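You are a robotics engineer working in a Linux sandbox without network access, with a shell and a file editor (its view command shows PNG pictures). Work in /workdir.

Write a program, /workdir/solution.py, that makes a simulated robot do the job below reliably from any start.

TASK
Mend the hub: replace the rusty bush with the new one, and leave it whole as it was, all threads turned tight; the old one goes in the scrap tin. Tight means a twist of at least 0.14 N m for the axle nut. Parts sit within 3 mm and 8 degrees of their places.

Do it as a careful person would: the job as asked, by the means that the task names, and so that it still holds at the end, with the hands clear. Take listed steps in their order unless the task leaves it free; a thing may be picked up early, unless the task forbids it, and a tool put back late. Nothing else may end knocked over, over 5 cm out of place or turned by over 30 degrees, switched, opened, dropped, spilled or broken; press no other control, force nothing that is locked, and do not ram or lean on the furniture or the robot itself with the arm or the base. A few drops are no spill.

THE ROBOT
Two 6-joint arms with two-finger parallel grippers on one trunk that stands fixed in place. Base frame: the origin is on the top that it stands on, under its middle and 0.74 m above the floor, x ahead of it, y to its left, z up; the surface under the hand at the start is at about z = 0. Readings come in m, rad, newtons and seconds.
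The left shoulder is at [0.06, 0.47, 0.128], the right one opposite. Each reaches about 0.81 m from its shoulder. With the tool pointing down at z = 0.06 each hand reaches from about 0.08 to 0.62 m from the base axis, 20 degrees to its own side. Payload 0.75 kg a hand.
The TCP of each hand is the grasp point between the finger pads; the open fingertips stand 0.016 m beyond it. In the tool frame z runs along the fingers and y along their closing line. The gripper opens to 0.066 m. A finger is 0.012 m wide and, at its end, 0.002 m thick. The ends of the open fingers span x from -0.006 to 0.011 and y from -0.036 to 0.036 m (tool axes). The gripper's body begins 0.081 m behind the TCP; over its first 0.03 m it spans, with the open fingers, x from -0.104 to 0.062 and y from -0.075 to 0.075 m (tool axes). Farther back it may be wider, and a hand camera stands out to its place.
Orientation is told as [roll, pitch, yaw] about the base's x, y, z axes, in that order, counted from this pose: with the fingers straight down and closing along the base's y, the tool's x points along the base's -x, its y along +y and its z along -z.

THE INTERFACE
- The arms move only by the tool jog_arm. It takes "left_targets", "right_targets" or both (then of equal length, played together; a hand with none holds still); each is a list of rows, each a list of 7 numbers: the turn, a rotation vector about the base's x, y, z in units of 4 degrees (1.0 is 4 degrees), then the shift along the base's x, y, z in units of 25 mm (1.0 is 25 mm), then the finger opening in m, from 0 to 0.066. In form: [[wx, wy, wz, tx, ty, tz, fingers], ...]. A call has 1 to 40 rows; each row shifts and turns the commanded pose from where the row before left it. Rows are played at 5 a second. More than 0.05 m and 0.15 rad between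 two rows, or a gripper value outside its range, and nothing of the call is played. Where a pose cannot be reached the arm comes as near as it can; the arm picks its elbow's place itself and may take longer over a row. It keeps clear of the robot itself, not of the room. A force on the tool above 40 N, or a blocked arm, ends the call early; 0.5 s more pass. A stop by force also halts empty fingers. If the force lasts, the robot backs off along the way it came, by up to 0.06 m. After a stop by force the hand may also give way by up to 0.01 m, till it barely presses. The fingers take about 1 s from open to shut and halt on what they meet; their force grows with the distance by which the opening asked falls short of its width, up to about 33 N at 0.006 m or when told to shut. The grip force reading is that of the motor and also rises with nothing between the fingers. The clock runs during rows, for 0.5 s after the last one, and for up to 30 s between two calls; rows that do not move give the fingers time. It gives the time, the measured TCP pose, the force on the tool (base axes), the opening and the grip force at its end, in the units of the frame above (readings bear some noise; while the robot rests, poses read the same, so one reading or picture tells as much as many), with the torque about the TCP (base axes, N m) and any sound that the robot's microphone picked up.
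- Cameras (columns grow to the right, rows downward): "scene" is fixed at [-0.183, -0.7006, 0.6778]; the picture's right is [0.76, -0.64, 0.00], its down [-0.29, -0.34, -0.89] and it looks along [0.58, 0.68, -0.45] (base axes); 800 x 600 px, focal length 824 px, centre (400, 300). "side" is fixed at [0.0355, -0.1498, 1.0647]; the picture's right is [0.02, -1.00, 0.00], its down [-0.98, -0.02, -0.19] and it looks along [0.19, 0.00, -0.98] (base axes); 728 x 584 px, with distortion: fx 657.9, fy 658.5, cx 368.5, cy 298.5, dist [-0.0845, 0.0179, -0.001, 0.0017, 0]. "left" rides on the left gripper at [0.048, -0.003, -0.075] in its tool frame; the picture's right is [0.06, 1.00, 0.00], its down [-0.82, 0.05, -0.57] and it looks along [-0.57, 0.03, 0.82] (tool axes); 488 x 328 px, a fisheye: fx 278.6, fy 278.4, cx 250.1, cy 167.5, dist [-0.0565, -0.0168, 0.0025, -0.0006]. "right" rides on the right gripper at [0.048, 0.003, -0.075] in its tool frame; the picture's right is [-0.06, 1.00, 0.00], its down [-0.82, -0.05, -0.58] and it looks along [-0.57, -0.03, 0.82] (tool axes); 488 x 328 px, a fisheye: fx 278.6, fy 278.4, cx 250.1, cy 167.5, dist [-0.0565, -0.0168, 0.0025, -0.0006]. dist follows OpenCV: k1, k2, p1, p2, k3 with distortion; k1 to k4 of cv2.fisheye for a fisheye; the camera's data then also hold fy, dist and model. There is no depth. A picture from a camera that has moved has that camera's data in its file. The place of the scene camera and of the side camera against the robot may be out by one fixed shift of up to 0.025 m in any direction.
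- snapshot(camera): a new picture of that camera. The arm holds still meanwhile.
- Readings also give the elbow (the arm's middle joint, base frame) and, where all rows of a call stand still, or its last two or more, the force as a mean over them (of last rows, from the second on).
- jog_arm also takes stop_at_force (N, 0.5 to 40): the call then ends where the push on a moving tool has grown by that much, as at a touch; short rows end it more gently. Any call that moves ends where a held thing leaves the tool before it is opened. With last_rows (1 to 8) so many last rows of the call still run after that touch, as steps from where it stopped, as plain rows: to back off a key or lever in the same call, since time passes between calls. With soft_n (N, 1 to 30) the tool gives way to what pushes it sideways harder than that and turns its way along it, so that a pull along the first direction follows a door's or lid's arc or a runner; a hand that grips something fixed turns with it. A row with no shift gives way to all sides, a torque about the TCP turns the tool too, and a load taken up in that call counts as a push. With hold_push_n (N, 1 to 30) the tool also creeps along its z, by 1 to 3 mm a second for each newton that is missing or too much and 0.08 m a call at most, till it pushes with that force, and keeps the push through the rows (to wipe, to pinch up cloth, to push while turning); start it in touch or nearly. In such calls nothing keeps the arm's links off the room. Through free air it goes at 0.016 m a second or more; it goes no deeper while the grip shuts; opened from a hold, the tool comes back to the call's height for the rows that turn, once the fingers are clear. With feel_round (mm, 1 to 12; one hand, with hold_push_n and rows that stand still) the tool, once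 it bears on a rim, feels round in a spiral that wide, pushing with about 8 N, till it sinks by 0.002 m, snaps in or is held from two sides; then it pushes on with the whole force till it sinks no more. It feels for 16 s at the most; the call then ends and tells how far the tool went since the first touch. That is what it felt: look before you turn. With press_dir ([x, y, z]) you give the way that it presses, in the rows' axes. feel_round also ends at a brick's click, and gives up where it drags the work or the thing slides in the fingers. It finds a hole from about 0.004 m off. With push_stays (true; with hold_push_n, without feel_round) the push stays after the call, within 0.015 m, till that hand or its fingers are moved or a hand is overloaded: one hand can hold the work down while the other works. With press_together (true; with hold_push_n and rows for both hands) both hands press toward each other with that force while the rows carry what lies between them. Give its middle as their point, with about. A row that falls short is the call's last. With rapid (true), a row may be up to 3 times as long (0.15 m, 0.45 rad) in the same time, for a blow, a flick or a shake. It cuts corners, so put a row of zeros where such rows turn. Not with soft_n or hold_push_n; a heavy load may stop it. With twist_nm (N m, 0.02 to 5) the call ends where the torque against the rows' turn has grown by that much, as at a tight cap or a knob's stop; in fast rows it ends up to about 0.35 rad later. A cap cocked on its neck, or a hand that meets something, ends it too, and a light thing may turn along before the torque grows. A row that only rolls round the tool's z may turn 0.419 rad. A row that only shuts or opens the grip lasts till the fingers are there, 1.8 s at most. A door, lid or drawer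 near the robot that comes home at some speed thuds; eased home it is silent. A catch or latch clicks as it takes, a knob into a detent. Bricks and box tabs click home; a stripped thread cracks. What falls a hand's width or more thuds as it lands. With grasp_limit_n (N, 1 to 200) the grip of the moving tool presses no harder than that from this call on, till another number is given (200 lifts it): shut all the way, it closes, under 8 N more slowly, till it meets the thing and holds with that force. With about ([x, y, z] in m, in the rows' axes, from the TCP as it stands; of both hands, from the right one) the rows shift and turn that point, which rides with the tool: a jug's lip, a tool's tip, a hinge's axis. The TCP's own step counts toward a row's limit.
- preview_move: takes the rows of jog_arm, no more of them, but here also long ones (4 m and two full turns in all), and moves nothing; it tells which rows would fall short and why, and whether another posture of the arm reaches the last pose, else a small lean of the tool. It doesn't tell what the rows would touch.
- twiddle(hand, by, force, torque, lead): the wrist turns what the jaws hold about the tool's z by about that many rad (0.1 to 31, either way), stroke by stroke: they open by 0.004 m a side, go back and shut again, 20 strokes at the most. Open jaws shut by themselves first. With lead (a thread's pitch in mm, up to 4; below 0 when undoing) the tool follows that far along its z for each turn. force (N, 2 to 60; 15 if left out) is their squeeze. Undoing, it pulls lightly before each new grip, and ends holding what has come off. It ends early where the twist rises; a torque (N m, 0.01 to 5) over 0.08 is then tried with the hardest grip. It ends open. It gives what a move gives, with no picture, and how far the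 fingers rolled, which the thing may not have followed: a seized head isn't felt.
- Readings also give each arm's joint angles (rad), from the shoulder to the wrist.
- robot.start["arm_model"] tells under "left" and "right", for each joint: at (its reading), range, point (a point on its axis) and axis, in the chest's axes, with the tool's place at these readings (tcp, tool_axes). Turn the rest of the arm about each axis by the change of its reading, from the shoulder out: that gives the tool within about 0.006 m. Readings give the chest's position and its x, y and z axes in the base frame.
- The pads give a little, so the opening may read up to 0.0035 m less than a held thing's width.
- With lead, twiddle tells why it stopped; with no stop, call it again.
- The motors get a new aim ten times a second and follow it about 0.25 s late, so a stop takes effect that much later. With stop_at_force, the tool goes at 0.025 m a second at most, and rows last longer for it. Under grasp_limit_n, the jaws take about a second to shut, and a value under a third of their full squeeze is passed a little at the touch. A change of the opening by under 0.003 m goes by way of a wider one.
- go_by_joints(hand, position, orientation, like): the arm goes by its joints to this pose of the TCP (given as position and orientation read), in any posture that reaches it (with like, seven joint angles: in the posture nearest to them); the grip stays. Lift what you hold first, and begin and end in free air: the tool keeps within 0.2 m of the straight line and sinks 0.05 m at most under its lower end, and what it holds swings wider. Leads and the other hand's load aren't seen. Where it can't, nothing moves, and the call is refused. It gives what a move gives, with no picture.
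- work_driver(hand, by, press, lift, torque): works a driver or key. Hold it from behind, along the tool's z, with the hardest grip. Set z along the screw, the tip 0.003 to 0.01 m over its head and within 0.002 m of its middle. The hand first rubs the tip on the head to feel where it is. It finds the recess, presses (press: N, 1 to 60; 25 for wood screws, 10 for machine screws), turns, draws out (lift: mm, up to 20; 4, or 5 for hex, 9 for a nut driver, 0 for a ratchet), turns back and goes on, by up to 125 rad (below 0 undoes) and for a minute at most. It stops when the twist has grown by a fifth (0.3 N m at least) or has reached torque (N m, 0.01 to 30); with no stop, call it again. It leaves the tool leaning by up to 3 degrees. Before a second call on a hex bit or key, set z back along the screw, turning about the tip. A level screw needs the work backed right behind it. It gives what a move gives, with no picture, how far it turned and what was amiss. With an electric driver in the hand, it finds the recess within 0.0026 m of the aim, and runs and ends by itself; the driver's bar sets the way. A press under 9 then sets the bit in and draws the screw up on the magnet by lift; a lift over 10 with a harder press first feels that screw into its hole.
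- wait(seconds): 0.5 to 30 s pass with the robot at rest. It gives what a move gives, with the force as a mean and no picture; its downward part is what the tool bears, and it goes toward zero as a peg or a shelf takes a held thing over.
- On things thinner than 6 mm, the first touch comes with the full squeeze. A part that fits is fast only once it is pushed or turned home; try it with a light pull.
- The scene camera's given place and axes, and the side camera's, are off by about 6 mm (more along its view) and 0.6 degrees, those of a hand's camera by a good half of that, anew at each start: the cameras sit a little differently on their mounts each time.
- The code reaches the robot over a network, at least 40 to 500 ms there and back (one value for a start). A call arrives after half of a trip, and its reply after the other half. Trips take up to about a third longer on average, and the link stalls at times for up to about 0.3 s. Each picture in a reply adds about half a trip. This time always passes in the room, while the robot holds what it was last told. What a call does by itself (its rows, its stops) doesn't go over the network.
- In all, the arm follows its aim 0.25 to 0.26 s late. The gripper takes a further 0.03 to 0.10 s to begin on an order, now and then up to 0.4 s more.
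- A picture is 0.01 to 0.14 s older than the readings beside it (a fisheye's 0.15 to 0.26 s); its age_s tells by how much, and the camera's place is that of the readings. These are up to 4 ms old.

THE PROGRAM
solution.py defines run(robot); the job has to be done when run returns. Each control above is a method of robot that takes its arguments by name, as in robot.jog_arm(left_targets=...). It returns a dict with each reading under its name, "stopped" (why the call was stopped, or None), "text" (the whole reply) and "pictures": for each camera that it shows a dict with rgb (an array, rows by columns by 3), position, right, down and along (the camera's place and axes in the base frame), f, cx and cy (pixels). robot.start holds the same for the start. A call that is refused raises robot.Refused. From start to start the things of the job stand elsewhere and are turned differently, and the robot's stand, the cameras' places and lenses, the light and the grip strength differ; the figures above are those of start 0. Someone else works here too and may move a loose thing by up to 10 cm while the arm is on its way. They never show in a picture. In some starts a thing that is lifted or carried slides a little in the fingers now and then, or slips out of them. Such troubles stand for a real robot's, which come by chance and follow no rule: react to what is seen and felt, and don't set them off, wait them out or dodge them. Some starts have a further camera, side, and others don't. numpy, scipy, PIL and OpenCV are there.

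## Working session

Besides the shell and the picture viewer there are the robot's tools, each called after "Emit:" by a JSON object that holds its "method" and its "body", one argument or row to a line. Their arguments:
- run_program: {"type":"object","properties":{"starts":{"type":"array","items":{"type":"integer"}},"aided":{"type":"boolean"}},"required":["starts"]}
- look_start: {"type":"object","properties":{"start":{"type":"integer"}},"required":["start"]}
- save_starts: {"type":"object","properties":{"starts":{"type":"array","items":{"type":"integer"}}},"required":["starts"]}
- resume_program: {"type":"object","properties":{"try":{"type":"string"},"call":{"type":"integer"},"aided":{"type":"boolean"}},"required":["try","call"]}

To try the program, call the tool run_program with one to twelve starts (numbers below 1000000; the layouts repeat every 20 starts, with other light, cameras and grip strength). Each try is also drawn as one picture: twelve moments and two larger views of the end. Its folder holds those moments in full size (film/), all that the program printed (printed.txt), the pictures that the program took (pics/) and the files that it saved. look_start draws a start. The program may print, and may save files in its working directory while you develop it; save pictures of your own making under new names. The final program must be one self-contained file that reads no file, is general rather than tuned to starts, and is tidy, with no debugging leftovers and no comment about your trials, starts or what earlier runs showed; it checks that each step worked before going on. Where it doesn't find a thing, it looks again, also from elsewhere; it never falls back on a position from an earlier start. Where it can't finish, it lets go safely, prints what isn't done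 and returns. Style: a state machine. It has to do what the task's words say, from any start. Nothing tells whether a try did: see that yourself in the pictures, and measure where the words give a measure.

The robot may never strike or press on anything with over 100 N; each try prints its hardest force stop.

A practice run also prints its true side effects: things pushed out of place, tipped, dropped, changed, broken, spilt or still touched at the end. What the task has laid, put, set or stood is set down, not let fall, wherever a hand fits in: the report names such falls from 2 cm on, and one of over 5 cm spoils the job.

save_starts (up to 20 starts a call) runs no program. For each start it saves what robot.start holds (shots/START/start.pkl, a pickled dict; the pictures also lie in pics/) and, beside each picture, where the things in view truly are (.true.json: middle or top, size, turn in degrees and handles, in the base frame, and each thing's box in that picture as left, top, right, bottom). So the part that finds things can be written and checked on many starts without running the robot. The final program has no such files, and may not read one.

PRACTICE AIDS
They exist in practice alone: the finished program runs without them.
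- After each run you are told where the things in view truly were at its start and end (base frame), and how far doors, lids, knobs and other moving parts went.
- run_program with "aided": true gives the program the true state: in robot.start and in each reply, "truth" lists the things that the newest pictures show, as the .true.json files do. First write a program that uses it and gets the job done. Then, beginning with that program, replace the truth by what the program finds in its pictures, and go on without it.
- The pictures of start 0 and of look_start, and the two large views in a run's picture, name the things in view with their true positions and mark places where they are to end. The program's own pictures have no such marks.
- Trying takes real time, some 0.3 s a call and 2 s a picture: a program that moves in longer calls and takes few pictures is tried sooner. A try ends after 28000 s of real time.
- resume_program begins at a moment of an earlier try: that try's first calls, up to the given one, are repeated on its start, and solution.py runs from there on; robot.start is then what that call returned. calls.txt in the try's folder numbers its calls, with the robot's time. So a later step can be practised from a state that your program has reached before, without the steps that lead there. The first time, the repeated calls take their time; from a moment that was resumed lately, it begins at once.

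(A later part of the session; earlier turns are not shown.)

Emit:
{"method": "run_program", "body": {
  "starts": [100,101,102,103,106,107,108,110,113,114,118,116]
}}

```text
start 100: the program ran to its end; ended at 891 s after 426 calls; force stops 0; side effects: none; picture: runs/037_start100/film.png
truly, at the start (base frame, m): rear wheel hub middle [0.348, 0.057, 0.083], turned -115.0 degrees; bush middle [0.216, 0.268, 0.024], turned 24.0 degrees; gold sprocket middle [0.348, 0.057, 0.105], turned -115.0 degrees; axle spacer middle [0.348, 0.057, 0.132], turned -115.0 degrees; axle nut middle [0.348, 0.057, 0.144], turned -115.0 degrees; tin top [0.179, 0.095, 0.013], turned 112.0 degrees; brake pad carton middle [0.285, -0.48, 0.011], turned -90.0 degrees; fork seal carton middle [0.368, -0.48, 0.01], turned -90.0 degrees; spark plug carton middle [0.215, -0.48, 0.012], turned -90.0 degrees; scrap tin middle [0.178, 0.095, 0.024], turned 112.0 degrees; green flat box left back ear middle [0.264, -0.59, 0.002], turned to 0.0 degrees (shut 90.0, open 0.0); grey job board middle [0.33, 0.045, 0.01], turned -90.0 degrees; green flat box left lid wing middle [0.368, -0.6, 0.002], turned to 0.0 degrees (shut 90.0, open 0.0); green flat box left side middle [0.158, -0.589, 0.002], turned to 0.0 degrees (shut 90.0, open 0.0); orange t-shirt middle [0.458, 0.447, 0.044], its own corners (two of the hem, then the upper outer ends) [[0.552, 0.455, 0.003], [0.448, 0.429, 0.002], [0.539, 0.576, 0.012], [0.527, 0.388, 0.001]], the middle of its top edge [0.348, 0.479, 0.005], 12% lying open; green flat box back wall middle [0.264, -0.71, 0.002], turned to -0.0 degrees (shut 90.0, open 0.0)
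truly, at the end (base frame, m): rear wheel hub middle [0.348, 0.057, 0.083], turned -115.0 degrees; bush middle [0.335, 0.091, 0.09], turned 20.0 degrees; gold sprocket middle [0.347, 0.057, 0.105], turned -115.0 degrees; axle spacer middle [0.348, 0.056, 0.132], turned -116.0 degrees; axle nut middle [0.348, 0.057, 0.144], turned 91.0 degrees; rusty bush middle [0.148, 0.108, 0.021], turned -141.0 degrees; tin top [0.153, 0.111, 0.01], turned 91.0 degrees; brake pad carton middle [0.285, -0.48, 0.011], turned -90.0 degrees; spark plug carton middle [0.215, -0.48, 0.012], turned -90.0 degrees; fork seal carton middle [0.368, -0.48, 0.01], turned -90.0 degrees; orange t-shirt middle [0.458, 0.447, 0.044], its own corners (two of the hem, then the upper outer ends) [[0.552, 0.455, 0.003], [0.448, 0.429, 0.002], [0.539, 0.576, 0.012], [0.527, 0.388, 0.001]], the middle of its top edge [0.348, 0.479, 0.005], 12% lying open; green flat box left back ear middle [0.264, -0.59, 0.002], turned to 0.0 degrees (shut 90.0, open 0.0); green flat box left lid wing middle [0.368, -0.6, 0.002], turned to 0.0 degrees (shut 90.0, open 0.0); green flat box left side middle [0.158, -0.589, 0.002], turned to 0.0 degrees (shut 90.0, open 0.0); green flat box left front ear middle [0.051, -0.589, 0.002], turned to -0.0 degrees (shut 90.0, open 0.0); green flat box back wall middle [0.264, -0.71, 0.002], turned to -0.0 degrees (shut 90.0, open 0.0)
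truly, parts that move: green flat box left back ear turns from 90 (shut) to 0 (open) degrees: 0 at the start, 0 to 0 on the way, 0 at the end; green flat box left lid wing turns from 90 (shut) to 0 (open) degrees: 0 at the start, 0 to 0 on the way, 0 at the end; green flat box left side turns from 90 (shut) to 0 (open) degrees: 0 at the start, 0 to 0 on the way, 0 at the end; green flat box back wall turns from 90 (shut) to 0 (open) degrees: -0 at the start, -0 to -0 on the way, -0 at the end; green flat box lid turns from 90 (shut) to 0 (open) degrees: 0 at the start, 0 to 0 on the way, 0 at the end; green flat box left front ear turns from 90 (shut) to 0 (open) degrees: -0 at the start, -0 to -0 on the way, -0 at the end; green flat box lid flap turns from 90 (shut) to 0 (open) degrees: 0 at the start, 0 to 0 on the way, 0 at the end

start 101: the program ran to its end; ended at 899 s after 470 calls; force stops 0; side effects: none; picture: runs/037_start101/film.png
truly, at the start (base frame, m): rear wheel hub middle [0.335, 0.011, 0.083], turned -115.0 degrees; bush middle [0.306, 0.148, 0.024], turned -128.0 degrees; gold sprocket middle [0.335, 0.011, 0.105], turned -115.0 degrees; axle spacer middle [0.335, 0.011, 0.132], turned -115.0 degrees; axle nut middle [0.335, 0.011, 0.144], turned -115.0 degrees; tin top [0.268, 0.287, 0.016], turned 1.0 degrees; scrap tin middle [0.268, 0.287, 0.027], turned 1.0 degrees; grey job board middle [0.337, 0.047, 0.01], turned -93.0 degrees; orange t-shirt middle [0.458, 0.448, 0.044], its own corners (two of the hem, then the upper outer ends) [[0.552, 0.456, 0.003], [0.448, 0.429, 0.002], [0.539, 0.576, 0.012], [0.527, 0.388, 0.001]], the middle of its top edge [0.348, 0.479, 0.005], 12% lying open; rear hub leaflet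 middle [0.612, 0.017, 0.133], turned -90.0 degrees
truly, at the end (base frame, m): rear wheel hub middle [0.336, 0.011, 0.083], turned -115.0 degrees; bush middle [0.323, 0.045, 0.09], turned -132.0 degrees; gold sprocket middle [0.336, 0.011, 0.105], turned -115.0 degrees; axle spacer middle [0.336, 0.011, 0.132], turned 104.0 degrees; axle nut middle [0.336, 0.011, 0.144], turned 94.0 degrees; rusty bush middle [0.276, 0.286, 0.028], turned -101.0 degrees; tin top [0.269, 0.286, 0.016], turned 1.0 degrees; brake pad carton middle [0.285, -0.48, 0.011], turned -90.0 degrees; scrap tin middle [0.269, 0.286, 0.027], turned 1.0 degrees; spark plug carton middle [0.215, -0.48, 0.012], turned -90.0 degrees; fork seal carton middle [0.368, -0.48, 0.01], turned -90.0 degrees; orange t-shirt middle [0.458, 0.448, 0.044], its own corners (two of the hem, then the upper outer ends) [[0.552, 0.456, 0.003], [0.448, 0.429, 0.002], [0.539, 0.576, 0.012], [0.527, 0.388, 0.001]], the middle of its top edge [0.348, 0.479, 0.005], 12% lying open; green flat box left back ear middle [0.264, -0.589, 0.002], turned to 0.0 degrees (shut 90.0, open 0.0); green flat box left lid wing middle [0.368, -0.599, 0.002], turned to 0.0 degrees (shut 90.0, open 0.0); green flat box left side middle [0.159, -0.589, 0.002], turned to 0.0 degrees (shut 90.0, open 0.0); green flat box left front ear middle [0.051, -0.589, 0.002], turned to -0.0 degrees (shut 90.0, open 0.0)
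truly, parts that move: green flat box left back ear turns from 90 (shut) to 0 (open) degrees: 0 at the start, 0 to 0 on the way, 0 at the end; green flat box left lid wing turns from 90 (shut) to 0 (open) degrees: 0 at the start, 0 to 0 on the way, 0 at the end; green flat box left side turns from 90 (shut) to 0 (open) degrees: 0 at the start, 0 to 0 on the way, 0 at the end; green flat box back wall turns from 90 (shut) to 0 (open) degrees: -0 at the start, -0 to -0 on the way, -0 at the end; green flat box lid turns from 90 (shut) to 0 (open) degrees: 0 at the start, 0 to 0 on the way, 0 at the end; green flat box lid flap turns from 90 (shut) to 0 (open) degrees: 0 at the start, 0 to 0 on the way, 0 at the end; green flat box left front ear turns from 90 (shut) to 0 (open) degrees: -0 at the start, -0 to -0 on the way, -0 at the end
[217] fit_new_bush: the new bush slipped out

start 102: the program ran to its end; ended at 996 s after 447 calls; force stops 0; side effects: none; picture: runs/037_start102/film.png
truly, at the start (base frame, m): rear wheel hub middle [0.316, -0.033, 0.083], turned -115.0 degrees; bush middle [0.221, 0.218, 0.024], turned 120.0 degrees; gold sprocket middle [0.316, -0.033, 0.105], turned -115.0 degrees; axle spacer middle [0.316, -0.033, 0.132], turned -115.0 degrees; axle nut middle [0.316, -0.033, 0.144], turned -115.0 degrees; tin top [0.322, 0.268, 0.016], turned 47.0 degrees; grey job board middle [0.33, 0.045, 0.01], turned -90.0 degrees; scrap tin middle [0.322, 0.268, 0.027], turned 47.0 degrees; rear hub leaflet middle [0.592, 0.017, 0.133], turned -86.0 degrees
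truly, at the end (base frame, m): rear wheel hub middle [0.317, -0.032, 0.083], turned -115.0 degrees; bush middle [0.329, -0.067, 0.09], turned -115.0 degrees; bush middle [0.351, -0.019, 0.09], turned -115.0 degrees; bush middle [0.304, 0.003, 0.09], turned 119.0 degrees; bush middle [0.282, -0.044, 0.09], turned -115.0 degrees; gold sprocket middle [0.317, -0.031, 0.105], turned -116.0 degrees; axle spacer middle [0.317, -0.031, 0.132], turned -119.0 degrees; axle nut middle [0.317, -0.032, 0.144], turned -36.0 degrees; rusty bush middle [0.32, 0.268, 0.028], turned -90.0 degrees; tin top [0.323, 0.268, 0.016], turned 47.0 degrees; brake pad carton middle [0.285, -0.48, 0.011], turned -90.0 degrees; spark plug carton middle [0.215, -0.48, 0.012], turned -90.0 degrees; fork seal carton middle [0.368, -0.48, 0.01], turned -90.0 degrees; orange t-shirt middle [0.458, 0.447, 0.044], its own corners (two of the hem, then the upper outer ends) [[0.552, 0.455, 0.003], [0.448, 0.429, 0.002], [0.539, 0.576, 0.012], [0.527, 0.388, 0.001]], the middle of its top edge [0.348, 0.479, 0.005], 12% lying open; scrap tin middle [0.323, 0.268, 0.027], turned 47.0 degrees; green flat box left back ear middle [0.264, -0.59, 0.002], turned to 0.0 degrees (shut 90.0, open 0.0)
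truly, parts that move: green flat box left back ear turns from 90 (shut) to 0 (open) degrees: 0 at the start, 0 to 0 on the way, 0 at the end; green flat box left lid wing turns from 90 (shut) to 0 (open) degrees: 0 at the start, 0 to 0 on the way, 0 at the end; green flat box left side turns from 90 (shut) to 0 (open) degrees: 0 at the start, 0 to 0 on the way, 0 at the end; green flat box left front ear turns from 90 (shut) to 0 (open) degrees: -0 at the start, -0 to -0 on the way, -0 at the end; green flat box back wall turns from 90 (shut) to 0 (open) degrees: -0 at the start, -0 to -0 on the way, -0 at the end

start 103: the program ran to its end; ended at 917 s after 469 calls; force stops 0; side effects: none; picture: runs/037_start103/film.png
truly, at the start (base frame, m): rear wheel hub middle [0.325, -0.045, 0.083], turned -46.0 degrees; bush middle [0.236, 0.108, 0.024], turned -148.0 degrees; gold sprocket middle [0.325, -0.045, 0.105], turned -46.0 degrees; axle spacer middle [0.325, -0.045, 0.132], turned -46.0 degrees; axle nut middle [0.325, -0.045, 0.144], turned -46.0 degrees; tin top [0.365, 0.191, 0.016], turned -135.0 degrees; scrap tin middle [0.365, 0.191, 0.027], turned -135.0 degrees; grey job board middle [0.33, 0.045, 0.01], turned -90.0 degrees; rear hub leaflet middle [0.598, 0.04, 0.133], turned -95.0 degrees
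truly, at the end (base frame, m): rear wheel hub middle [0.325, -0.045, 0.083], turned -46.0 degrees; bush middle [0.362, -0.046, 0.09], turned -46.0 degrees; bush middle [0.326, -0.008, 0.09], turned -46.0 degrees; bush middle [0.288, -0.045, 0.09], turned 67.0 degrees; bush middle [0.324, -0.082, 0.09], turned -46.0 degrees; gold sprocket middle [0.325, -0.046, 0.105], turned -46.0 degrees; axle spacer middle [0.326, -0.045, 0.132], turned -97.0 degrees; axle nut middle [0.325, -0.045, 0.144], turned 86.0 degrees; rusty bush middle [0.372, 0.183, 0.028], turned -51.0 degrees; tin top [0.365, 0.191, 0.016], turned -135.0 degrees; brake pad carton middle [0.285, -0.48, 0.011], turned -90.0 degrees; spark plug carton middle [0.215, -0.48, 0.012], turned -90.0 degrees; fork seal carton middle [0.368, -0.48, 0.01], turned -90.0 degrees; orange t-shirt middle [0.458, 0.448, 0.044], its own corners (two of the hem, then the upper outer ends) [[0.552, 0.456, 0.003], [0.448, 0.429, 0.002], [0.539, 0.576, 0.012], [0.527, 0.388, 0.001]], the middle of its top edge [0.348, 0.479, 0.005], 12% lying open; green flat box left back ear middle [0.264, -0.589, 0.002], turned to 0.0 degrees (shut 90.0, open 0.0); scrap tin middle [0.365, 0.191, 0.027], turned -135.0 degrees
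truly, parts that move: green flat box left back ear turns from 90 (shut) to 0 (open) degrees: 0 at the start, 0 to 0 on the way, 0 at the end; green flat box left lid wing turns from 90 (shut) to 0 (open) degrees: 0 at the start, 0 to 0 on the way, 0 at the end; green flat box left side turns from 90 (shut) to 0 (open) degrees: 0 at the start, 0 to 0 on the way, 0 at the end; green flat box back wall turns from 90 (shut) to 0 (open) degrees: -0 at the start, -0 to -0 on the way, -0 at the end; green flat box lid turns from 90 (shut) to 0 (open) degrees: 0 at the start, 0 to 0 on the way, 0 at the end; green flat box lid flap turns from 90 (shut) to 0 (open) degrees: 0 at the start, 0 to 0 on the way, 0 at the end; green flat box left front ear turns from 90 (shut) to 0 (open) degrees: -0 at the start, -0 to -0 on the way, -0 at the end

start 106: the program ran to its end; ended at 989 s after 479 calls; force stops 0; side effects: rh worn was dropped, not set down; picture: runs/037_start106/film.png
truly, at the start (base frame, m): rear wheel hub middle [0.3, 0.013, 0.083], turned -82.0 degrees; bush middle [0.285, 0.267, 0.024], turned -51.0 degrees; gold sprocket middle [0.3, 0.013, 0.105], turned -82.0 degrees; axle spacer middle [0.3, 0.013, 0.132], turned -82.0 degrees; axle nut middle [0.3, 0.013, 0.144], turned -82.0 degrees; tin top [0.176, 0.196, 0.013], turned -7.0 degrees; scrap tin middle [0.175, 0.196, 0.023], turned -7.0 degrees; grey job board middle [0.338, 0.031, 0.01], turned -89.0 degrees; rear hub leaflet middle [0.592, 0.03, 0.133], turned -90.0 degrees; orange t-shirt middle [0.458, 0.447, 0.044], its own corners (two of the hem, then the upper outer ends) [[0.552, 0.455, 0.003], [0.448, 0.429, 0.002], [0.539, 0.576, 0.012], [0.527, 0.388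, 0.001]], the middle of its top edge [0.348, 0.479, 0.005], 12% lying open
truly, at the end (base frame, m): rear wheel hub middle [0.3, 0.013, 0.083], turned -82.0 degrees; bush middle [0.271, 0.035, 0.09], turned -72.0 degrees; gold sprocket middle [0.3, 0.014, 0.105], turned -83.0 degrees; axle spacer middle [0.3, 0.013, 0.132], turned -84.0 degrees; axle nut middle [0.3, 0.013, 0.144], turned 29.0 degrees; rusty bush middle [0.113, 0.185, 0.019], turned -83.0 degrees; tin top [0.154, 0.19, 0.011], turned 1.0 degrees; brake pad carton middle [0.285, -0.48, 0.011], turned -90.0 degrees; orange t-shirt middle [0.462, 0.446, 0.043], its own corners (two of the hem, then the upper outer ends) [[0.552, 0.455, 0.003], [0.448, 0.429, 0.002], [0.539, 0.576, 0.012], [0.527, 0.388, 0.001]], the middle of its top edge [0.348, 0.479, 0.005], 12% lying open; spark plug carton middle [0.215, -0.48, 0.012], turned -90.0 degrees; fork seal carton middle [0.368, -0.48, 0.01], turned -90.0 degrees; green flat box left back ear middle [0.264, -0.59, 0.002], turned to 0.0 degrees (shut 90.0, open 0.0); green flat box left lid wing middle [0.368, -0.6, 0.002], turned to 0.0 degrees (shut 90.0, open 0.0); green flat box left side middle [0.158, -0.589, 0.002], turned to 0.0 degrees (shut 90.0, open 0.0); scrap tin middle [0.153, 0.19, 0.022], turned 1.0 degrees; green flat box left front ear middle [0.051, -0.589, 0.002], turned to -0.0 degrees (shut 90.0, open 0.0)
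truly, parts that move: green flat box left back ear turns from 90 (shut) to 0 (open) degrees: 0 at the start, 0 to 0 on the way, 0 at the end; green flat box left lid wing turns from 90 (shut) to 0 (open) degrees: 0 at the start, 0 to 0 on the way, 0 at the end; green flat box left side turns from 90 (shut) to 0 (open) degrees: 0 at the start, 0 to 0 on the way, 0 at the end; green flat box left front ear turns from 90 (shut) to 0 (open) degrees: -0 at the start, -0 to -0 on the way, -0 at the end; green flat box back wall turns from 90 (shut) to 0 (open) degrees: -0 at the start, -0 to -0 on the way, -0 at the end; green flat box lid turns from 90 (shut) to 0 (open) degrees: 0 at the start, 0 to 0 on the way, 0 at the end
[185] scrap_rusty_bush: the rusty bush slipped out
[239] scrap_rusty_bush: the rusty bush is nowhere to be seen

start 107: the program ran to its end; ended at 854 s after 444 calls; force stops 0; side effects: none; picture: runs/037_start107/film.png
truly, at the start (base frame, m): rear wheel hub middle [0.356, 0.051, 0.083], turned -110.0 degrees; bush middle [0.171, 0.182, 0.013], turned 91.0 degrees; gold sprocket middle [0.356, 0.051, 0.105], turned -110.0 degrees; axle spacer middle [0.356, 0.051, 0.132], turned -110.0 degrees; axle nut middle [0.356, 0.051, 0.144], turned -110.0 degrees; tin top [0.358, 0.241, 0.016], turned -109.0 degrees; scrap tin middle [0.358, 0.241, 0.027], turned -109.0 degrees; brake pad carton middle [0.285, -0.43, 0.011], turned -90.0 degrees; fork seal carton middle [0.368, -0.43, 0.01], turned -90.0 degrees; spark plug carton middle [0.215, -0.43, 0.012], turned -90.0 degrees; grey job board middle [0.34, 0.1, 0.01], turned -90.0 degrees; green flat box left back ear middle [0.264, -0.54, 0.002], turned to 0.0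 degrees (shut 90.0, open 0.0); green flat box left lid wing middle [0.368, -0.55, 0.002], turned to 0.0 degrees (shut 90.0, open 0.0); green flat box left side middle [0.158, -0.539, 0.002], turned to 0.0 degrees (shut 90.0, open 0.0); green flat box back wall middle [0.264, -0.66, 0.002], turned to -0.0 degrees (shut 90.0, open 0.0); green flat box lid middle [0.365, -0.66, 0.002], turned to 0.0 degrees (shut 90.0, open 0.0)
truly, at the end (base frame, m): rear wheel hub middle [0.356, 0.05, 0.083], turned -110.0 degrees; bush middle [0.342, 0.084, 0.09], turned -1.0 degrees; gold sprocket middle [0.357, 0.05, 0.105], turned -111.0 degrees; axle spacer middle [0.356, 0.049, 0.132], turned -112.0 degrees; axle nut middle [0.356, 0.05, 0.144], turned 99.0 degrees; rusty bush middle [0.362, 0.234, 0.028], turned -97.0 degrees; tin top [0.358, 0.24, 0.016], turned -109.0 degrees; brake pad carton middle [0.285, -0.43, 0.011], turned -90.0 degrees; spark plug carton middle [0.215, -0.43, 0.012], turned -90.0 degrees; fork seal carton middle [0.368, -0.43, 0.01], turned -90.0 degrees; orange t-shirt middle [0.458, 0.498, 0.04], its own corners (two of the hem, then the upper outer ends) [[0.552, 0.505, 0.002], [0.448, 0.48, 0.002], [0.538, 0.627, 0.012], [0.527, 0.438, 0.001]], the middle of its top edge [0.348, 0.532, 0.004], 12% lying open; green flat box left back ear middle [0.264, -0.54, 0.002], turned to 0.0 degrees (shut 90.0, open 0.0); scrap tin middle [0.358, 0.24, 0.027], turned -109.0 degrees; green flat box left lid wing middle [0.368, -0.55, 0.002], turned to 0.0 degrees (shut 90.0, open 0.0); green flat box left side middle [0.158, -0.539, 0.002], turned to 0.0 degrees (shut 90.0, open 0.0); green flat box back wall middle [0.264, -0.66, 0.002], turned to -0.0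 degrees (shut 90.0, open 0.0)
truly, parts that move: green flat box left back ear turns from 90 (shut) to 0 (open) degrees: 0 at the start, 0 to 0 on the way, 0 at the end; green flat box left lid wing turns from 90 (shut) to 0 (open) degrees: 0 at the start, 0 to 0 on the way, 0 at the end; green flat box left side turns from 90 (shut) to 0 (open) degrees: 0 at the start, 0 to 0 on the way, 0 at the end; green flat box back wall turns from 90 (shut) to 0 (open) degrees: -0 at the start, -0 to -0 on the way, -0 at the end; green flat box lid turns from 90 (shut) to 0 (open) degrees: 0 at the start, 0 to 0 on the way, 0 at the end

start 108: the program ran to its end; ended at 1109 s after 581 calls; force stops 0; side effects: none; picture: runs/037_start108/film.png
truly, at the start (base frame, m): rear wheel hub middle [0.355, -0.09, 0.083], turned -122.0 degrees; bush middle [0.174, 0.105, 0.012], turned -157.0 degrees; gold sprocket middle [0.355, -0.09, 0.105], turned -122.0 degrees; axle spacer middle [0.355, -0.09, 0.132], turned -122.0 degrees; axle nut middle [0.355, -0.09, 0.144], turned -122.0 degrees; tin top [0.381, 0.196, 0.016], turned -91.0 degrees; grey job board middle [0.347, 0.012, 0.01], turned -91.0 degrees; scrap tin middle [0.381, 0.196, 0.027], turned -91.0 degrees; rear hub leaflet middle [0.61, 0.053, 0.133], turned -91.0 degrees
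truly, at the end (base frame, m): rear wheel hub middle [0.355, -0.09, 0.083], turned -122.0 degrees; bush middle [0.363, -0.126, 0.09], turned -122.0 degrees; bush middle [0.391, -0.081, 0.09], turned -122.0 degrees; bush middle [0.346, -0.054, 0.09], turned -146.0 degrees; bush middle [0.319, -0.098, 0.09], turned -122.0 degrees; gold sprocket middle [0.354, -0.09, 0.105], turned -122.0 degrees; axle spacer middle [0.355, -0.089, 0.132], turned -122.0 degrees; axle nut middle [0.355, -0.09, 0.144], turned 33.0 degrees; rusty bush middle [0.386, 0.191, 0.028], turned -101.0 degrees; tin top [0.381, 0.196, 0.016], turned -91.0 degrees; brake pad carton middle [0.285, -0.48, 0.011], turned -90.0 degrees; spark plug carton middle [0.215, -0.48, 0.012], turned -90.0 degrees; fork seal carton middle [0.368, -0.48, 0.01], turned -90.0 degrees; orange t-shirt middle [0.458, 0.448, 0.044], its own corners (two of the hem, then the upper outer ends) [[0.552, 0.456, 0.003], [0.448, 0.429, 0.002], [0.539, 0.576, 0.012], [0.527, 0.388, 0.001]], the middle of its top edge [0.348, 0.479, 0.005], 12% lying open; green flat box left back ear middle [0.264, -0.589, 0.002], turned to 0.0 degrees (shut 90.0, open 0.0); scrap tin middle [0.381, 0.196, 0.027], turned -91.0 degrees
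truly, parts that move: green flat box left back ear turns from 90 (shut) to 0 (open) degrees: 0 at the start, 0 to 0 on the way, 0 at the end; green flat box left lid wing turns from 90 (shut) to 0 (open) degrees: 0 at the start, 0 to 0 on the way, 0 at the end; green flat box left side turns from 90 (shut) to 0 (open) degrees: 0 at the start, 0 to 0 on the way, 0 at the end; green flat box back wall turns from 90 (shut) to 0 (open) degrees: -0 at the start, -0 to -0 on the way, -0 at the end; green flat box lid turns from 90 (shut) to 0 (open) degrees: 0 at the start, 0 to 0 on the way, 0 at the end; green flat box left front ear turns from 90 (shut) to 0 (open) degrees: -0 at the start, -0 to -0 on the way, -0 at the end
[326] fit_new_bush: the new bush does not go onto its seat
[350] fit_new_bush: the new bush is no longer where it was

start 110: the program ran to its end; ended at 1034 s after 521 calls; force stops 0; side effects: none; picture: runs/037_start110/film.png
truly, at the start (base frame, m): rear wheel hub middle [0.371, 0.008, 0.083], turned -86.0 degrees; bush middle [0.161, 0.229, 0.012], turned 23.0 degrees; gold sprocket middle [0.371, 0.008, 0.105], turned -86.0 degrees; axle spacer middle [0.371, 0.008, 0.132], turned -86.0 degrees; axle nut middle [0.371, 0.008, 0.144], turned -86.0 degrees; tin top [0.189, 0.069, 0.013], turned -90.0 degrees; grey job board middle [0.34, 0.081, 0.01], turned -90.0 degrees; scrap tin middle [0.187, 0.069, 0.023], turned -90.0 degrees; rear hub leaflet middle [0.6, 0.095, 0.133], turned -90.0 degrees; orange t-shirt middle [0.458, 0.498, 0.044], its own corners (two of the hem, then the upper outer ends) [[0.552, 0.506, 0.003], [0.448, 0.479, 0.002], [0.539, 0.626, 0.012], [0.527, 0.438, 0.001]], the middle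 of its top edge [0.348, 0.529, 0.005], 12% lying open
truly, at the end (base frame, m): rear wheel hub middle [0.372, 0.008, 0.083], turned -86.0 degrees; bush middle [0.344, 0.032, 0.09], turned 37.0 degrees; gold sprocket middle [0.372, 0.009, 0.105], turned -86.0 degrees; axle spacer middle [0.372, 0.008, 0.132], turned -83.0 degrees; axle nut middle [0.372, 0.008, 0.144], turned 150.0 degrees; rusty bush middle [0.156, 0.069, 0.016], turned -101.0 degrees; tin top [0.162, 0.074, 0.004], turned -90.0 degrees; brake pad carton middle [0.285, -0.43, 0.011], turned -90.0 degrees; spark plug carton middle [0.215, -0.43, 0.012], turned -90.0 degrees; fork seal carton middle [0.368, -0.43, 0.01], turned -90.0 degrees; orange t-shirt middle [0.458, 0.498, 0.044], its own corners (two of the hem, then the upper outer ends) [[0.552, 0.506, 0.003], [0.448, 0.479, 0.002], [0.539, 0.626, 0.012], [0.527, 0.438, 0.001]], the middle of its top edge [0.348, 0.529, 0.005], 12% lying open; green flat box left back ear middle [0.264, -0.539, 0.002], turned to 0.0 degrees (shut 90.0, open 0.0); green flat box left side middle [0.159, -0.539, 0.002], turned to 0.0 degrees (shut 90.0, open 0.0); green flat box left lid wing middle [0.368, -0.549, 0.002], turned to 0.0 degrees (shut 90.0, open 0.0); green flat box back wall middle [0.264, -0.66, 0.002], turned to -0.0 degrees (shut 90.0, open 0.0); green flat box lid middle [0.365, -0.66, 0.002], turned to 0.0 degrees (shut 90.0, open 0.0)
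truly, parts that move: green flat box left back ear turns from 90 (shut) to 0 (open) degrees: 0 at the start, 0 to 0 on the way, 0 at the end; green flat box left lid wing turns from 90 (shut) to 0 (open) degrees: 0 at the start, 0 to 0 on the way, 0 at the end; green flat box left side turns from 90 (shut) to 0 (open) degrees: 0 at the start, 0 to 0 on the way, 0 at the end; green flat box back wall turns from 90 (shut) to 0 (open) degrees: -0 at the start, -0 to -0 on the way, -0 at the end; green flat box lid turns from 90 (shut) to 0 (open) degrees: 0 at the start, 0 to 0 on the way, 0 at the end
[227] scrap_rusty_bush: the scrap tin is nowhere to be seen
[463] run_nut_down: the fingers did not shut on the axle nut
[496] tighten_nut: the fingers did not shut on the axle nut

start 113: the program ran to its end; ended at 615 s after 282 calls; force stops 0; side effects: none; picture: runs/037_start113/film.png
truly, at the start (base frame, m): rear wheel hub middle [0.321, 0.059, 0.083], turned -94.0 degrees; bush middle [0.256, 0.188, 0.024], turned 72.0 degrees; gold sprocket middle [0.321, 0.059, 0.105], turned -94.0 degrees; axle spacer middle [0.321, 0.059, 0.132], turned -94.0 degrees; axle nut middle [0.321, 0.059, 0.144], turned -94.0 degrees; tin top [0.349, 0.226, 0.016], turned 104.0 degrees; scrap tin middle [0.349, 0.226, 0.027], turned 104.0 degrees; brake pad carton middle [0.285, -0.48, 0.011], turned -90.0 degrees; fork seal carton middle [0.368, -0.48, 0.01], turned -90.0 degrees; spark plug carton middle [0.215, -0.48, 0.012], turned -90.0 degrees; orange t-shirt middle [0.458, 0.447, 0.044], its own corners (two of the hem, then the upper outer ends) [[0.552, 0.455, 0.003], [0.448, 0.429, 0.002], [0.539, 0.576, 0.012], [0.527, 0.388, 0.001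]], the middle of its top edge [0.348, 0.479, 0.005], 12% lying open; green flat box left back ear middle [0.264, -0.59, 0.002], turned to 0.0 degrees (shut 90.0, open 0.0); green flat box left lid wing middle [0.368, -0.6, 0.002], turned to 0.0 degrees (shut 90.0, open 0.0); green flat box left side middle [0.158, -0.589, 0.002], turned to 0.0 degrees (shut 90.0, open 0.0); grey job board middle [0.345, 0.027, 0.01], turned -89.0 degrees; green flat box back wall middle [0.264, -0.71, 0.002], turned to -0.0 degrees (shut 90.0, open 0.0)
truly, at the end (base frame, m): rear wheel hub middle [0.321, 0.059, 0.083], turned -94.0 degrees; bush middle [0.345, 0.031, 0.09], turned -94.0 degrees; bush middle [0.349, 0.083, 0.09], turned -94.0 degrees; bush middle [0.285, 0.173, 0.025], turned -13.0 degrees; bush middle [0.293, 0.035, 0.09], turned -94.0 degrees; gold sprocket middle [0.333, -0.139, 0.033], turned -110.0 degrees; axle spacer middle [0.148, 0.255, 0.007], turned -110.0 degrees; axle nut middle [0.274, 0.37, 0.006], turned 149.0 degrees; rusty bush middle [0.359, 0.221, 0.028], turned -80.0 degrees; tin top [0.35, 0.226, 0.016], turned 104.0 degrees; brake pad carton middle [0.285, -0.48, 0.011], turned -90.0 degrees; spark plug carton middle [0.215, -0.48, 0.012], turned -90.0 degrees; orange t-shirt middle [0.458, 0.447, 0.044], its own corners (two of the hem, then the upper outer ends) [[0.552, 0.455, 0.003], [0.448, 0.429, 0.002], [0.539, 0.576, 0.012], [0.527, 0.388, 0.001]], the middle of its top edge [0.348, 0.479, 0.005], 12% lying open; fork seal carton middle [0.368, -0.48, 0.01], turned -90.0 degrees; scrap tin middle [0.35, 0.226, 0.027], turned 104.0 degrees; green flat box left back ear middle [0.264, -0.59, 0.002], turned to 0.0 degrees (shut 90.0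, open 0.0)
truly, parts that move: green flat box left back ear turns from 90 (shut) to 0 (open) degrees: 0 at the start, 0 to 0 on the way, 0 at the end; green flat box left lid wing turns from 90 (shut) to 0 (open) degrees: 0 at the start, 0 to 0 on the way, 0 at the end; green flat box left side turns from 90 (shut) to 0 (open) degrees: 0 at the start, 0 to 0 on the way, 0 at the end; green flat box back wall turns from 90 (shut) to 0 (open) degrees: -0 at the start, -0 to -0 on the way, -0 at the end; green flat box lid turns from 90 (shut) to 0 (open) degrees: 0 at the start, 0 to 0 on the way, 0 at the end; green flat box left front ear turns from 90 (shut) to 0 (open) degrees: -0 at the start, -0 to -0 on the way, -0 at the end
[222] fit_new_bush: the new bush slipped out
[239] fit_new_bush: the new bush is no longer where it was
[247] fit_new_bush: the new bush is no longer where it was
[255] fit_new_bush: the new bush is no longer where it was
[263] fit_new_bush: the new bush is no longer where it was
[271] fit_new_bush: the new bush is no longer where it was
[279] fit_new_bush: the new bush is no longer where it was
The hub is not mended: the step "fit new bush" and those after it are not done.

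start 114: the program ran to its end; ended at 1002 s after 439 calls; force stops 0; side effects: none; picture: runs/037_start114/film.png
truly, at the start (base frame, m): rear wheel hub middle [0.316, -0.073, 0.083], turned -99.0 degrees; bush middle [0.254, 0.079, 0.024], turned -39.0 degrees; gold sprocket middle [0.316, -0.073, 0.105], turned -99.0 degrees; axle spacer middle [0.316, -0.073, 0.132], turned -99.0 degrees; axle nut middle [0.316, -0.073, 0.144], turned -99.0 degrees; tin top [0.37, 0.212, 0.016], turned -91.0 degrees; grey job board middle [0.337, 0.028, 0.01], turned -91.0 degrees; scrap tin middle [0.37, 0.212, 0.027], turned -91.0 degrees; rear hub leaflet middle [0.594, 0.014, 0.133], turned -90.0 degrees
truly, at the end (base frame, m): rear wheel hub middle [0.317, -0.072, 0.083], turned -99.0 degrees; bush middle [0.339, -0.102, 0.09], turned -98.0 degrees; bush middle [0.347, -0.05, 0.09], turned -98.0 degrees; bush middle [0.295, -0.042, 0.09], turned -39.0 degrees; bush middle [0.287, -0.094, 0.09], turned -98.0 degrees; gold sprocket middle [0.317, -0.072, 0.105], turned -99.0 degrees; axle spacer middle [0.317, -0.072, 0.132], turned -97.0 degrees; axle nut middle [0.317, -0.072, 0.144], turned 31.0 degrees; rusty bush middle [0.377, 0.21, 0.028], turned -67.0 degrees; tin top [0.37, 0.213, 0.016], turned -91.0 degrees; brake pad carton middle [0.285, -0.48, 0.011], turned -90.0 degrees; spark plug carton middle [0.215, -0.48, 0.012], turned -90.0 degrees; fork seal carton middle [0.368, -0.48, 0.01], turned -90.0 degrees; orange t-shirt middle [0.458, 0.448, 0.044], its own corners (two of the hem, then the upper outer ends) [[0.552, 0.456, 0.003], [0.448, 0.429, 0.002], [0.539, 0.576, 0.012], [0.527, 0.388, 0.001]], the middle of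 its top edge [0.348, 0.479, 0.005], 12% lying open; green flat box left back ear middle [0.264, -0.589, 0.002], turned to 0.0 degrees (shut 90.0, open 0.0); scrap tin middle [0.37, 0.213, 0.027], turned -91.0 degrees
truly, parts that move: green flat box left back ear turns from 90 (shut) to 0 (open) degrees: 0 at the start, 0 to 0 on the way, 0 at the end; green flat box left lid wing turns from 90 (shut) to 0 (open) degrees: 0 at the start, 0 to 0 on the way, 0 at the end; green flat box left side turns from 90 (shut) to 0 (open) degrees: 0 at the start, 0 to 0 on the way, 0 at the end; green flat box left front ear turns from 90 (shut) to 0 (open) degrees: -0 at the start, -0 to -0 on the way, -0 at the end; green flat box back wall turns from 90 (shut) to 0 (open) degrees: -0 at the start, -0 to -0 on the way, -0 at the end; green flat box lid turns from 90 (shut) to 0 (open) degrees: 0 at the start, 0 to 0 on the way, 0 at the end

start 118: the program ran to its end; ended at 867 s after 458 calls; force stops 0; side effects: none; picture: runs/037_start118/film.png
truly, at the start (base frame, m): rear wheel hub middle [0.322, -0.076, 0.083], turned -116.0 degrees; bush middle [0.209, 0.244, 0.024], turned 88.0 degrees; gold sprocket middle [0.322, -0.076, 0.105], turned -116.0 degrees; axle spacer middle [0.322, -0.076, 0.132], turned -116.0 degrees; axle nut middle [0.322, -0.076, 0.144], turned -116.0 degrees; tin top [0.396, 0.113, 0.016], turned 3.0 degrees; grey job board middle [0.33, 0.045, 0.01], turned -90.0 degrees; scrap tin middle [0.396, 0.113, 0.027], turned 3.0 degrees; rear hub leaflet middle [0.603, 0.072, 0.133], turned -87.0 degrees
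truly, at the end (base frame, m): rear wheel hub middle [0.323, -0.075, 0.083], turned -116.0 degrees; bush middle [0.335, -0.11, 0.09], turned -116.0 degrees; bush middle [0.358, -0.063, 0.09], turned -116.0 degrees; bush middle [0.311, -0.04, 0.09], turned 80.0 degrees; bush middle [0.288, -0.087, 0.09], turned -116.0 degrees; gold sprocket middle [0.323, -0.075, 0.104], turned -116.0 degrees; axle spacer middle [0.323, -0.075, 0.132], turned -116.0 degrees; axle nut middle [0.323, -0.075, 0.144], turned 97.0 degrees; rusty bush middle [0.395, 0.111, 0.028], turned -103.0 degrees; tin top [0.396, 0.113, 0.016], turned 3.0 degrees; orange t-shirt middle [0.458, 0.448, 0.044], its own corners (two of the hem, then the upper outer ends) [[0.552, 0.456, 0.003], [0.448, 0.429, 0.002], [0.539, 0.576, 0.012], [0.527, 0.388, 0.001]], the middle of its top edge [0.348, 0.479, 0.005], 12% lying open; brake pad carton middle [0.285, -0.48, 0.011], turned -90.0 degrees; spark plug carton middle [0.215, -0.48, 0.012], turned -90.0 degrees; fork seal carton middle [0.368, -0.48, 0.01], turned -90.0 degrees; green flat box left back ear middle [0.264, -0.589, 0.002], turned to 0.0 degrees (shut 90.0, open 0.0); green flat box left lid wing middle [0.368, -0.599, 0.002], turned to 0.0 degrees (shut 90.0, open 0.0)
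truly, parts that move: green flat box left back ear turns from 90 (shut) to 0 (open) degrees: 0 at the start, 0 to 0 on the way, 0 at the end; green flat box left lid wing turns from 90 (shut) to 0 (open) degrees: 0 at the start, 0 to 0 on the way, 0 at the end; green flat box left side turns from 90 (shut) to 0 (open) degrees: 0 at the start, 0 to 0 on the way, 0 at the end; green flat box left front ear turns from 90 (shut) to 0 (open) degrees: -0 at the start, -0 to -0 on the way, -0 at the end; green flat box back wall turns from 90 (shut) to 0 (open) degrees: -0 at the start, -0 to -0 on the way, -0 at the end; green flat box lid turns from 90 (shut) to 0 (open) degrees: 0 at the start, 0 to 0 on the way, 0 at the end
[257] fit_sprocket: the sprocket slipped out

start 116: the program ran to its end; ended at 1092 s after 491 calls; force stops 0; side effects: none; picture: runs/037_start116/film.png
truly, at the start (base frame, m): rear wheel hub middle [0.356, -0.073, 0.083], turned -69.0 degrees; bush middle [0.163, 0.257, 0.013], turned -80.0 degrees; gold sprocket middle [0.356, -0.073, 0.105], turned -69.0 degrees; axle spacer middle [0.356, -0.073, 0.132], turned -69.0 degrees; axle nut middle [0.356, -0.073, 0.144], turned -69.0 degrees; tin top [0.315, 0.235, 0.016], turned 61.0 degrees; scrap tin middle [0.315, 0.235, 0.027], turned 61.0 degrees; grey job board middle [0.33, 0.045, 0.01], turned -90.0 degrees; rear hub leaflet middle [0.599, 0.037, 0.133], turned -85.0 degrees
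truly, at the end (base frame, m): rear wheel hub middle [0.357, -0.072, 0.083], turned -69.0 degrees; bush middle [0.391, -0.087, 0.09], turned -68.0 degrees; bush middle [0.372, -0.039, 0.09], turned -69.0 degrees; bush middle [0.323, -0.058, 0.09], turned -157.0 degrees; bush middle [0.342, -0.106, 0.09], turned -68.0 degrees; gold sprocket middle [0.358, -0.072, 0.104], turned -69.0 degrees; axle spacer middle [0.357, -0.072, 0.132], turned -64.0 degrees; axle nut middle [0.357, -0.072, 0.144], turned 126.0 degrees; rusty bush middle [0.318, 0.231, 0.028], turned -45.0 degrees; tin top [0.316, 0.235, 0.016], turned 62.0 degrees; brake pad carton middle [0.285, -0.48, 0.011], turned -90.0 degrees; fork seal carton middle [0.368, -0.48, 0.01], turned -90.0 degrees; spark plug carton middle [0.215, -0.48, 0.012], turned -90.0 degrees; orange t-shirt middle [0.458, 0.447, 0.044], its own corners (two of the hem, then the upper outer ends) [[0.552, 0.455, 0.003], [0.448, 0.429, 0.002], [0.539, 0.576, 0.012], [0.527, 0.388, 0.001]], the middle of its top edge [0.348, 0.479, 0.005], 12% lying open; scrap tin middle [0.316, 0.235, 0.027], turned 62.0 degrees; green flat box left back ear middle [0.264, -0.59, 0.002], turned to 0.0 degrees (shut 90.0, open 0.0)
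truly, parts that move: green flat box left back ear turns from 90 (shut) to 0 (open) degrees: 0 at the start, 0 to 0 on the way, 0 at the end; green flat box left lid wing turns from 90 (shut) to 0 (open) degrees: 0 at the start, 0 to 0 on the way, 0 at the end; green flat box left side turns from 90 (shut) to 0 (open) degrees: 0 at the start, 0 to 0 on the way, 0 at the end; green flat box back wall turns from 90 (shut) to 0 (open) degrees: -0 at the start, -0 to -0 on the way, -0 at the end; green flat box lid turns from 90 (shut) to 0 (open) degrees: 0 at the start, 0 to 0 on the way, 0 at the end; green flat box lid flap turns from 90 (shut) to 0 (open) degrees: 0 at the start, 0 to 0 on the way, 0 at the end
[182] take_off_sprocket: the sprocket slipped out
```

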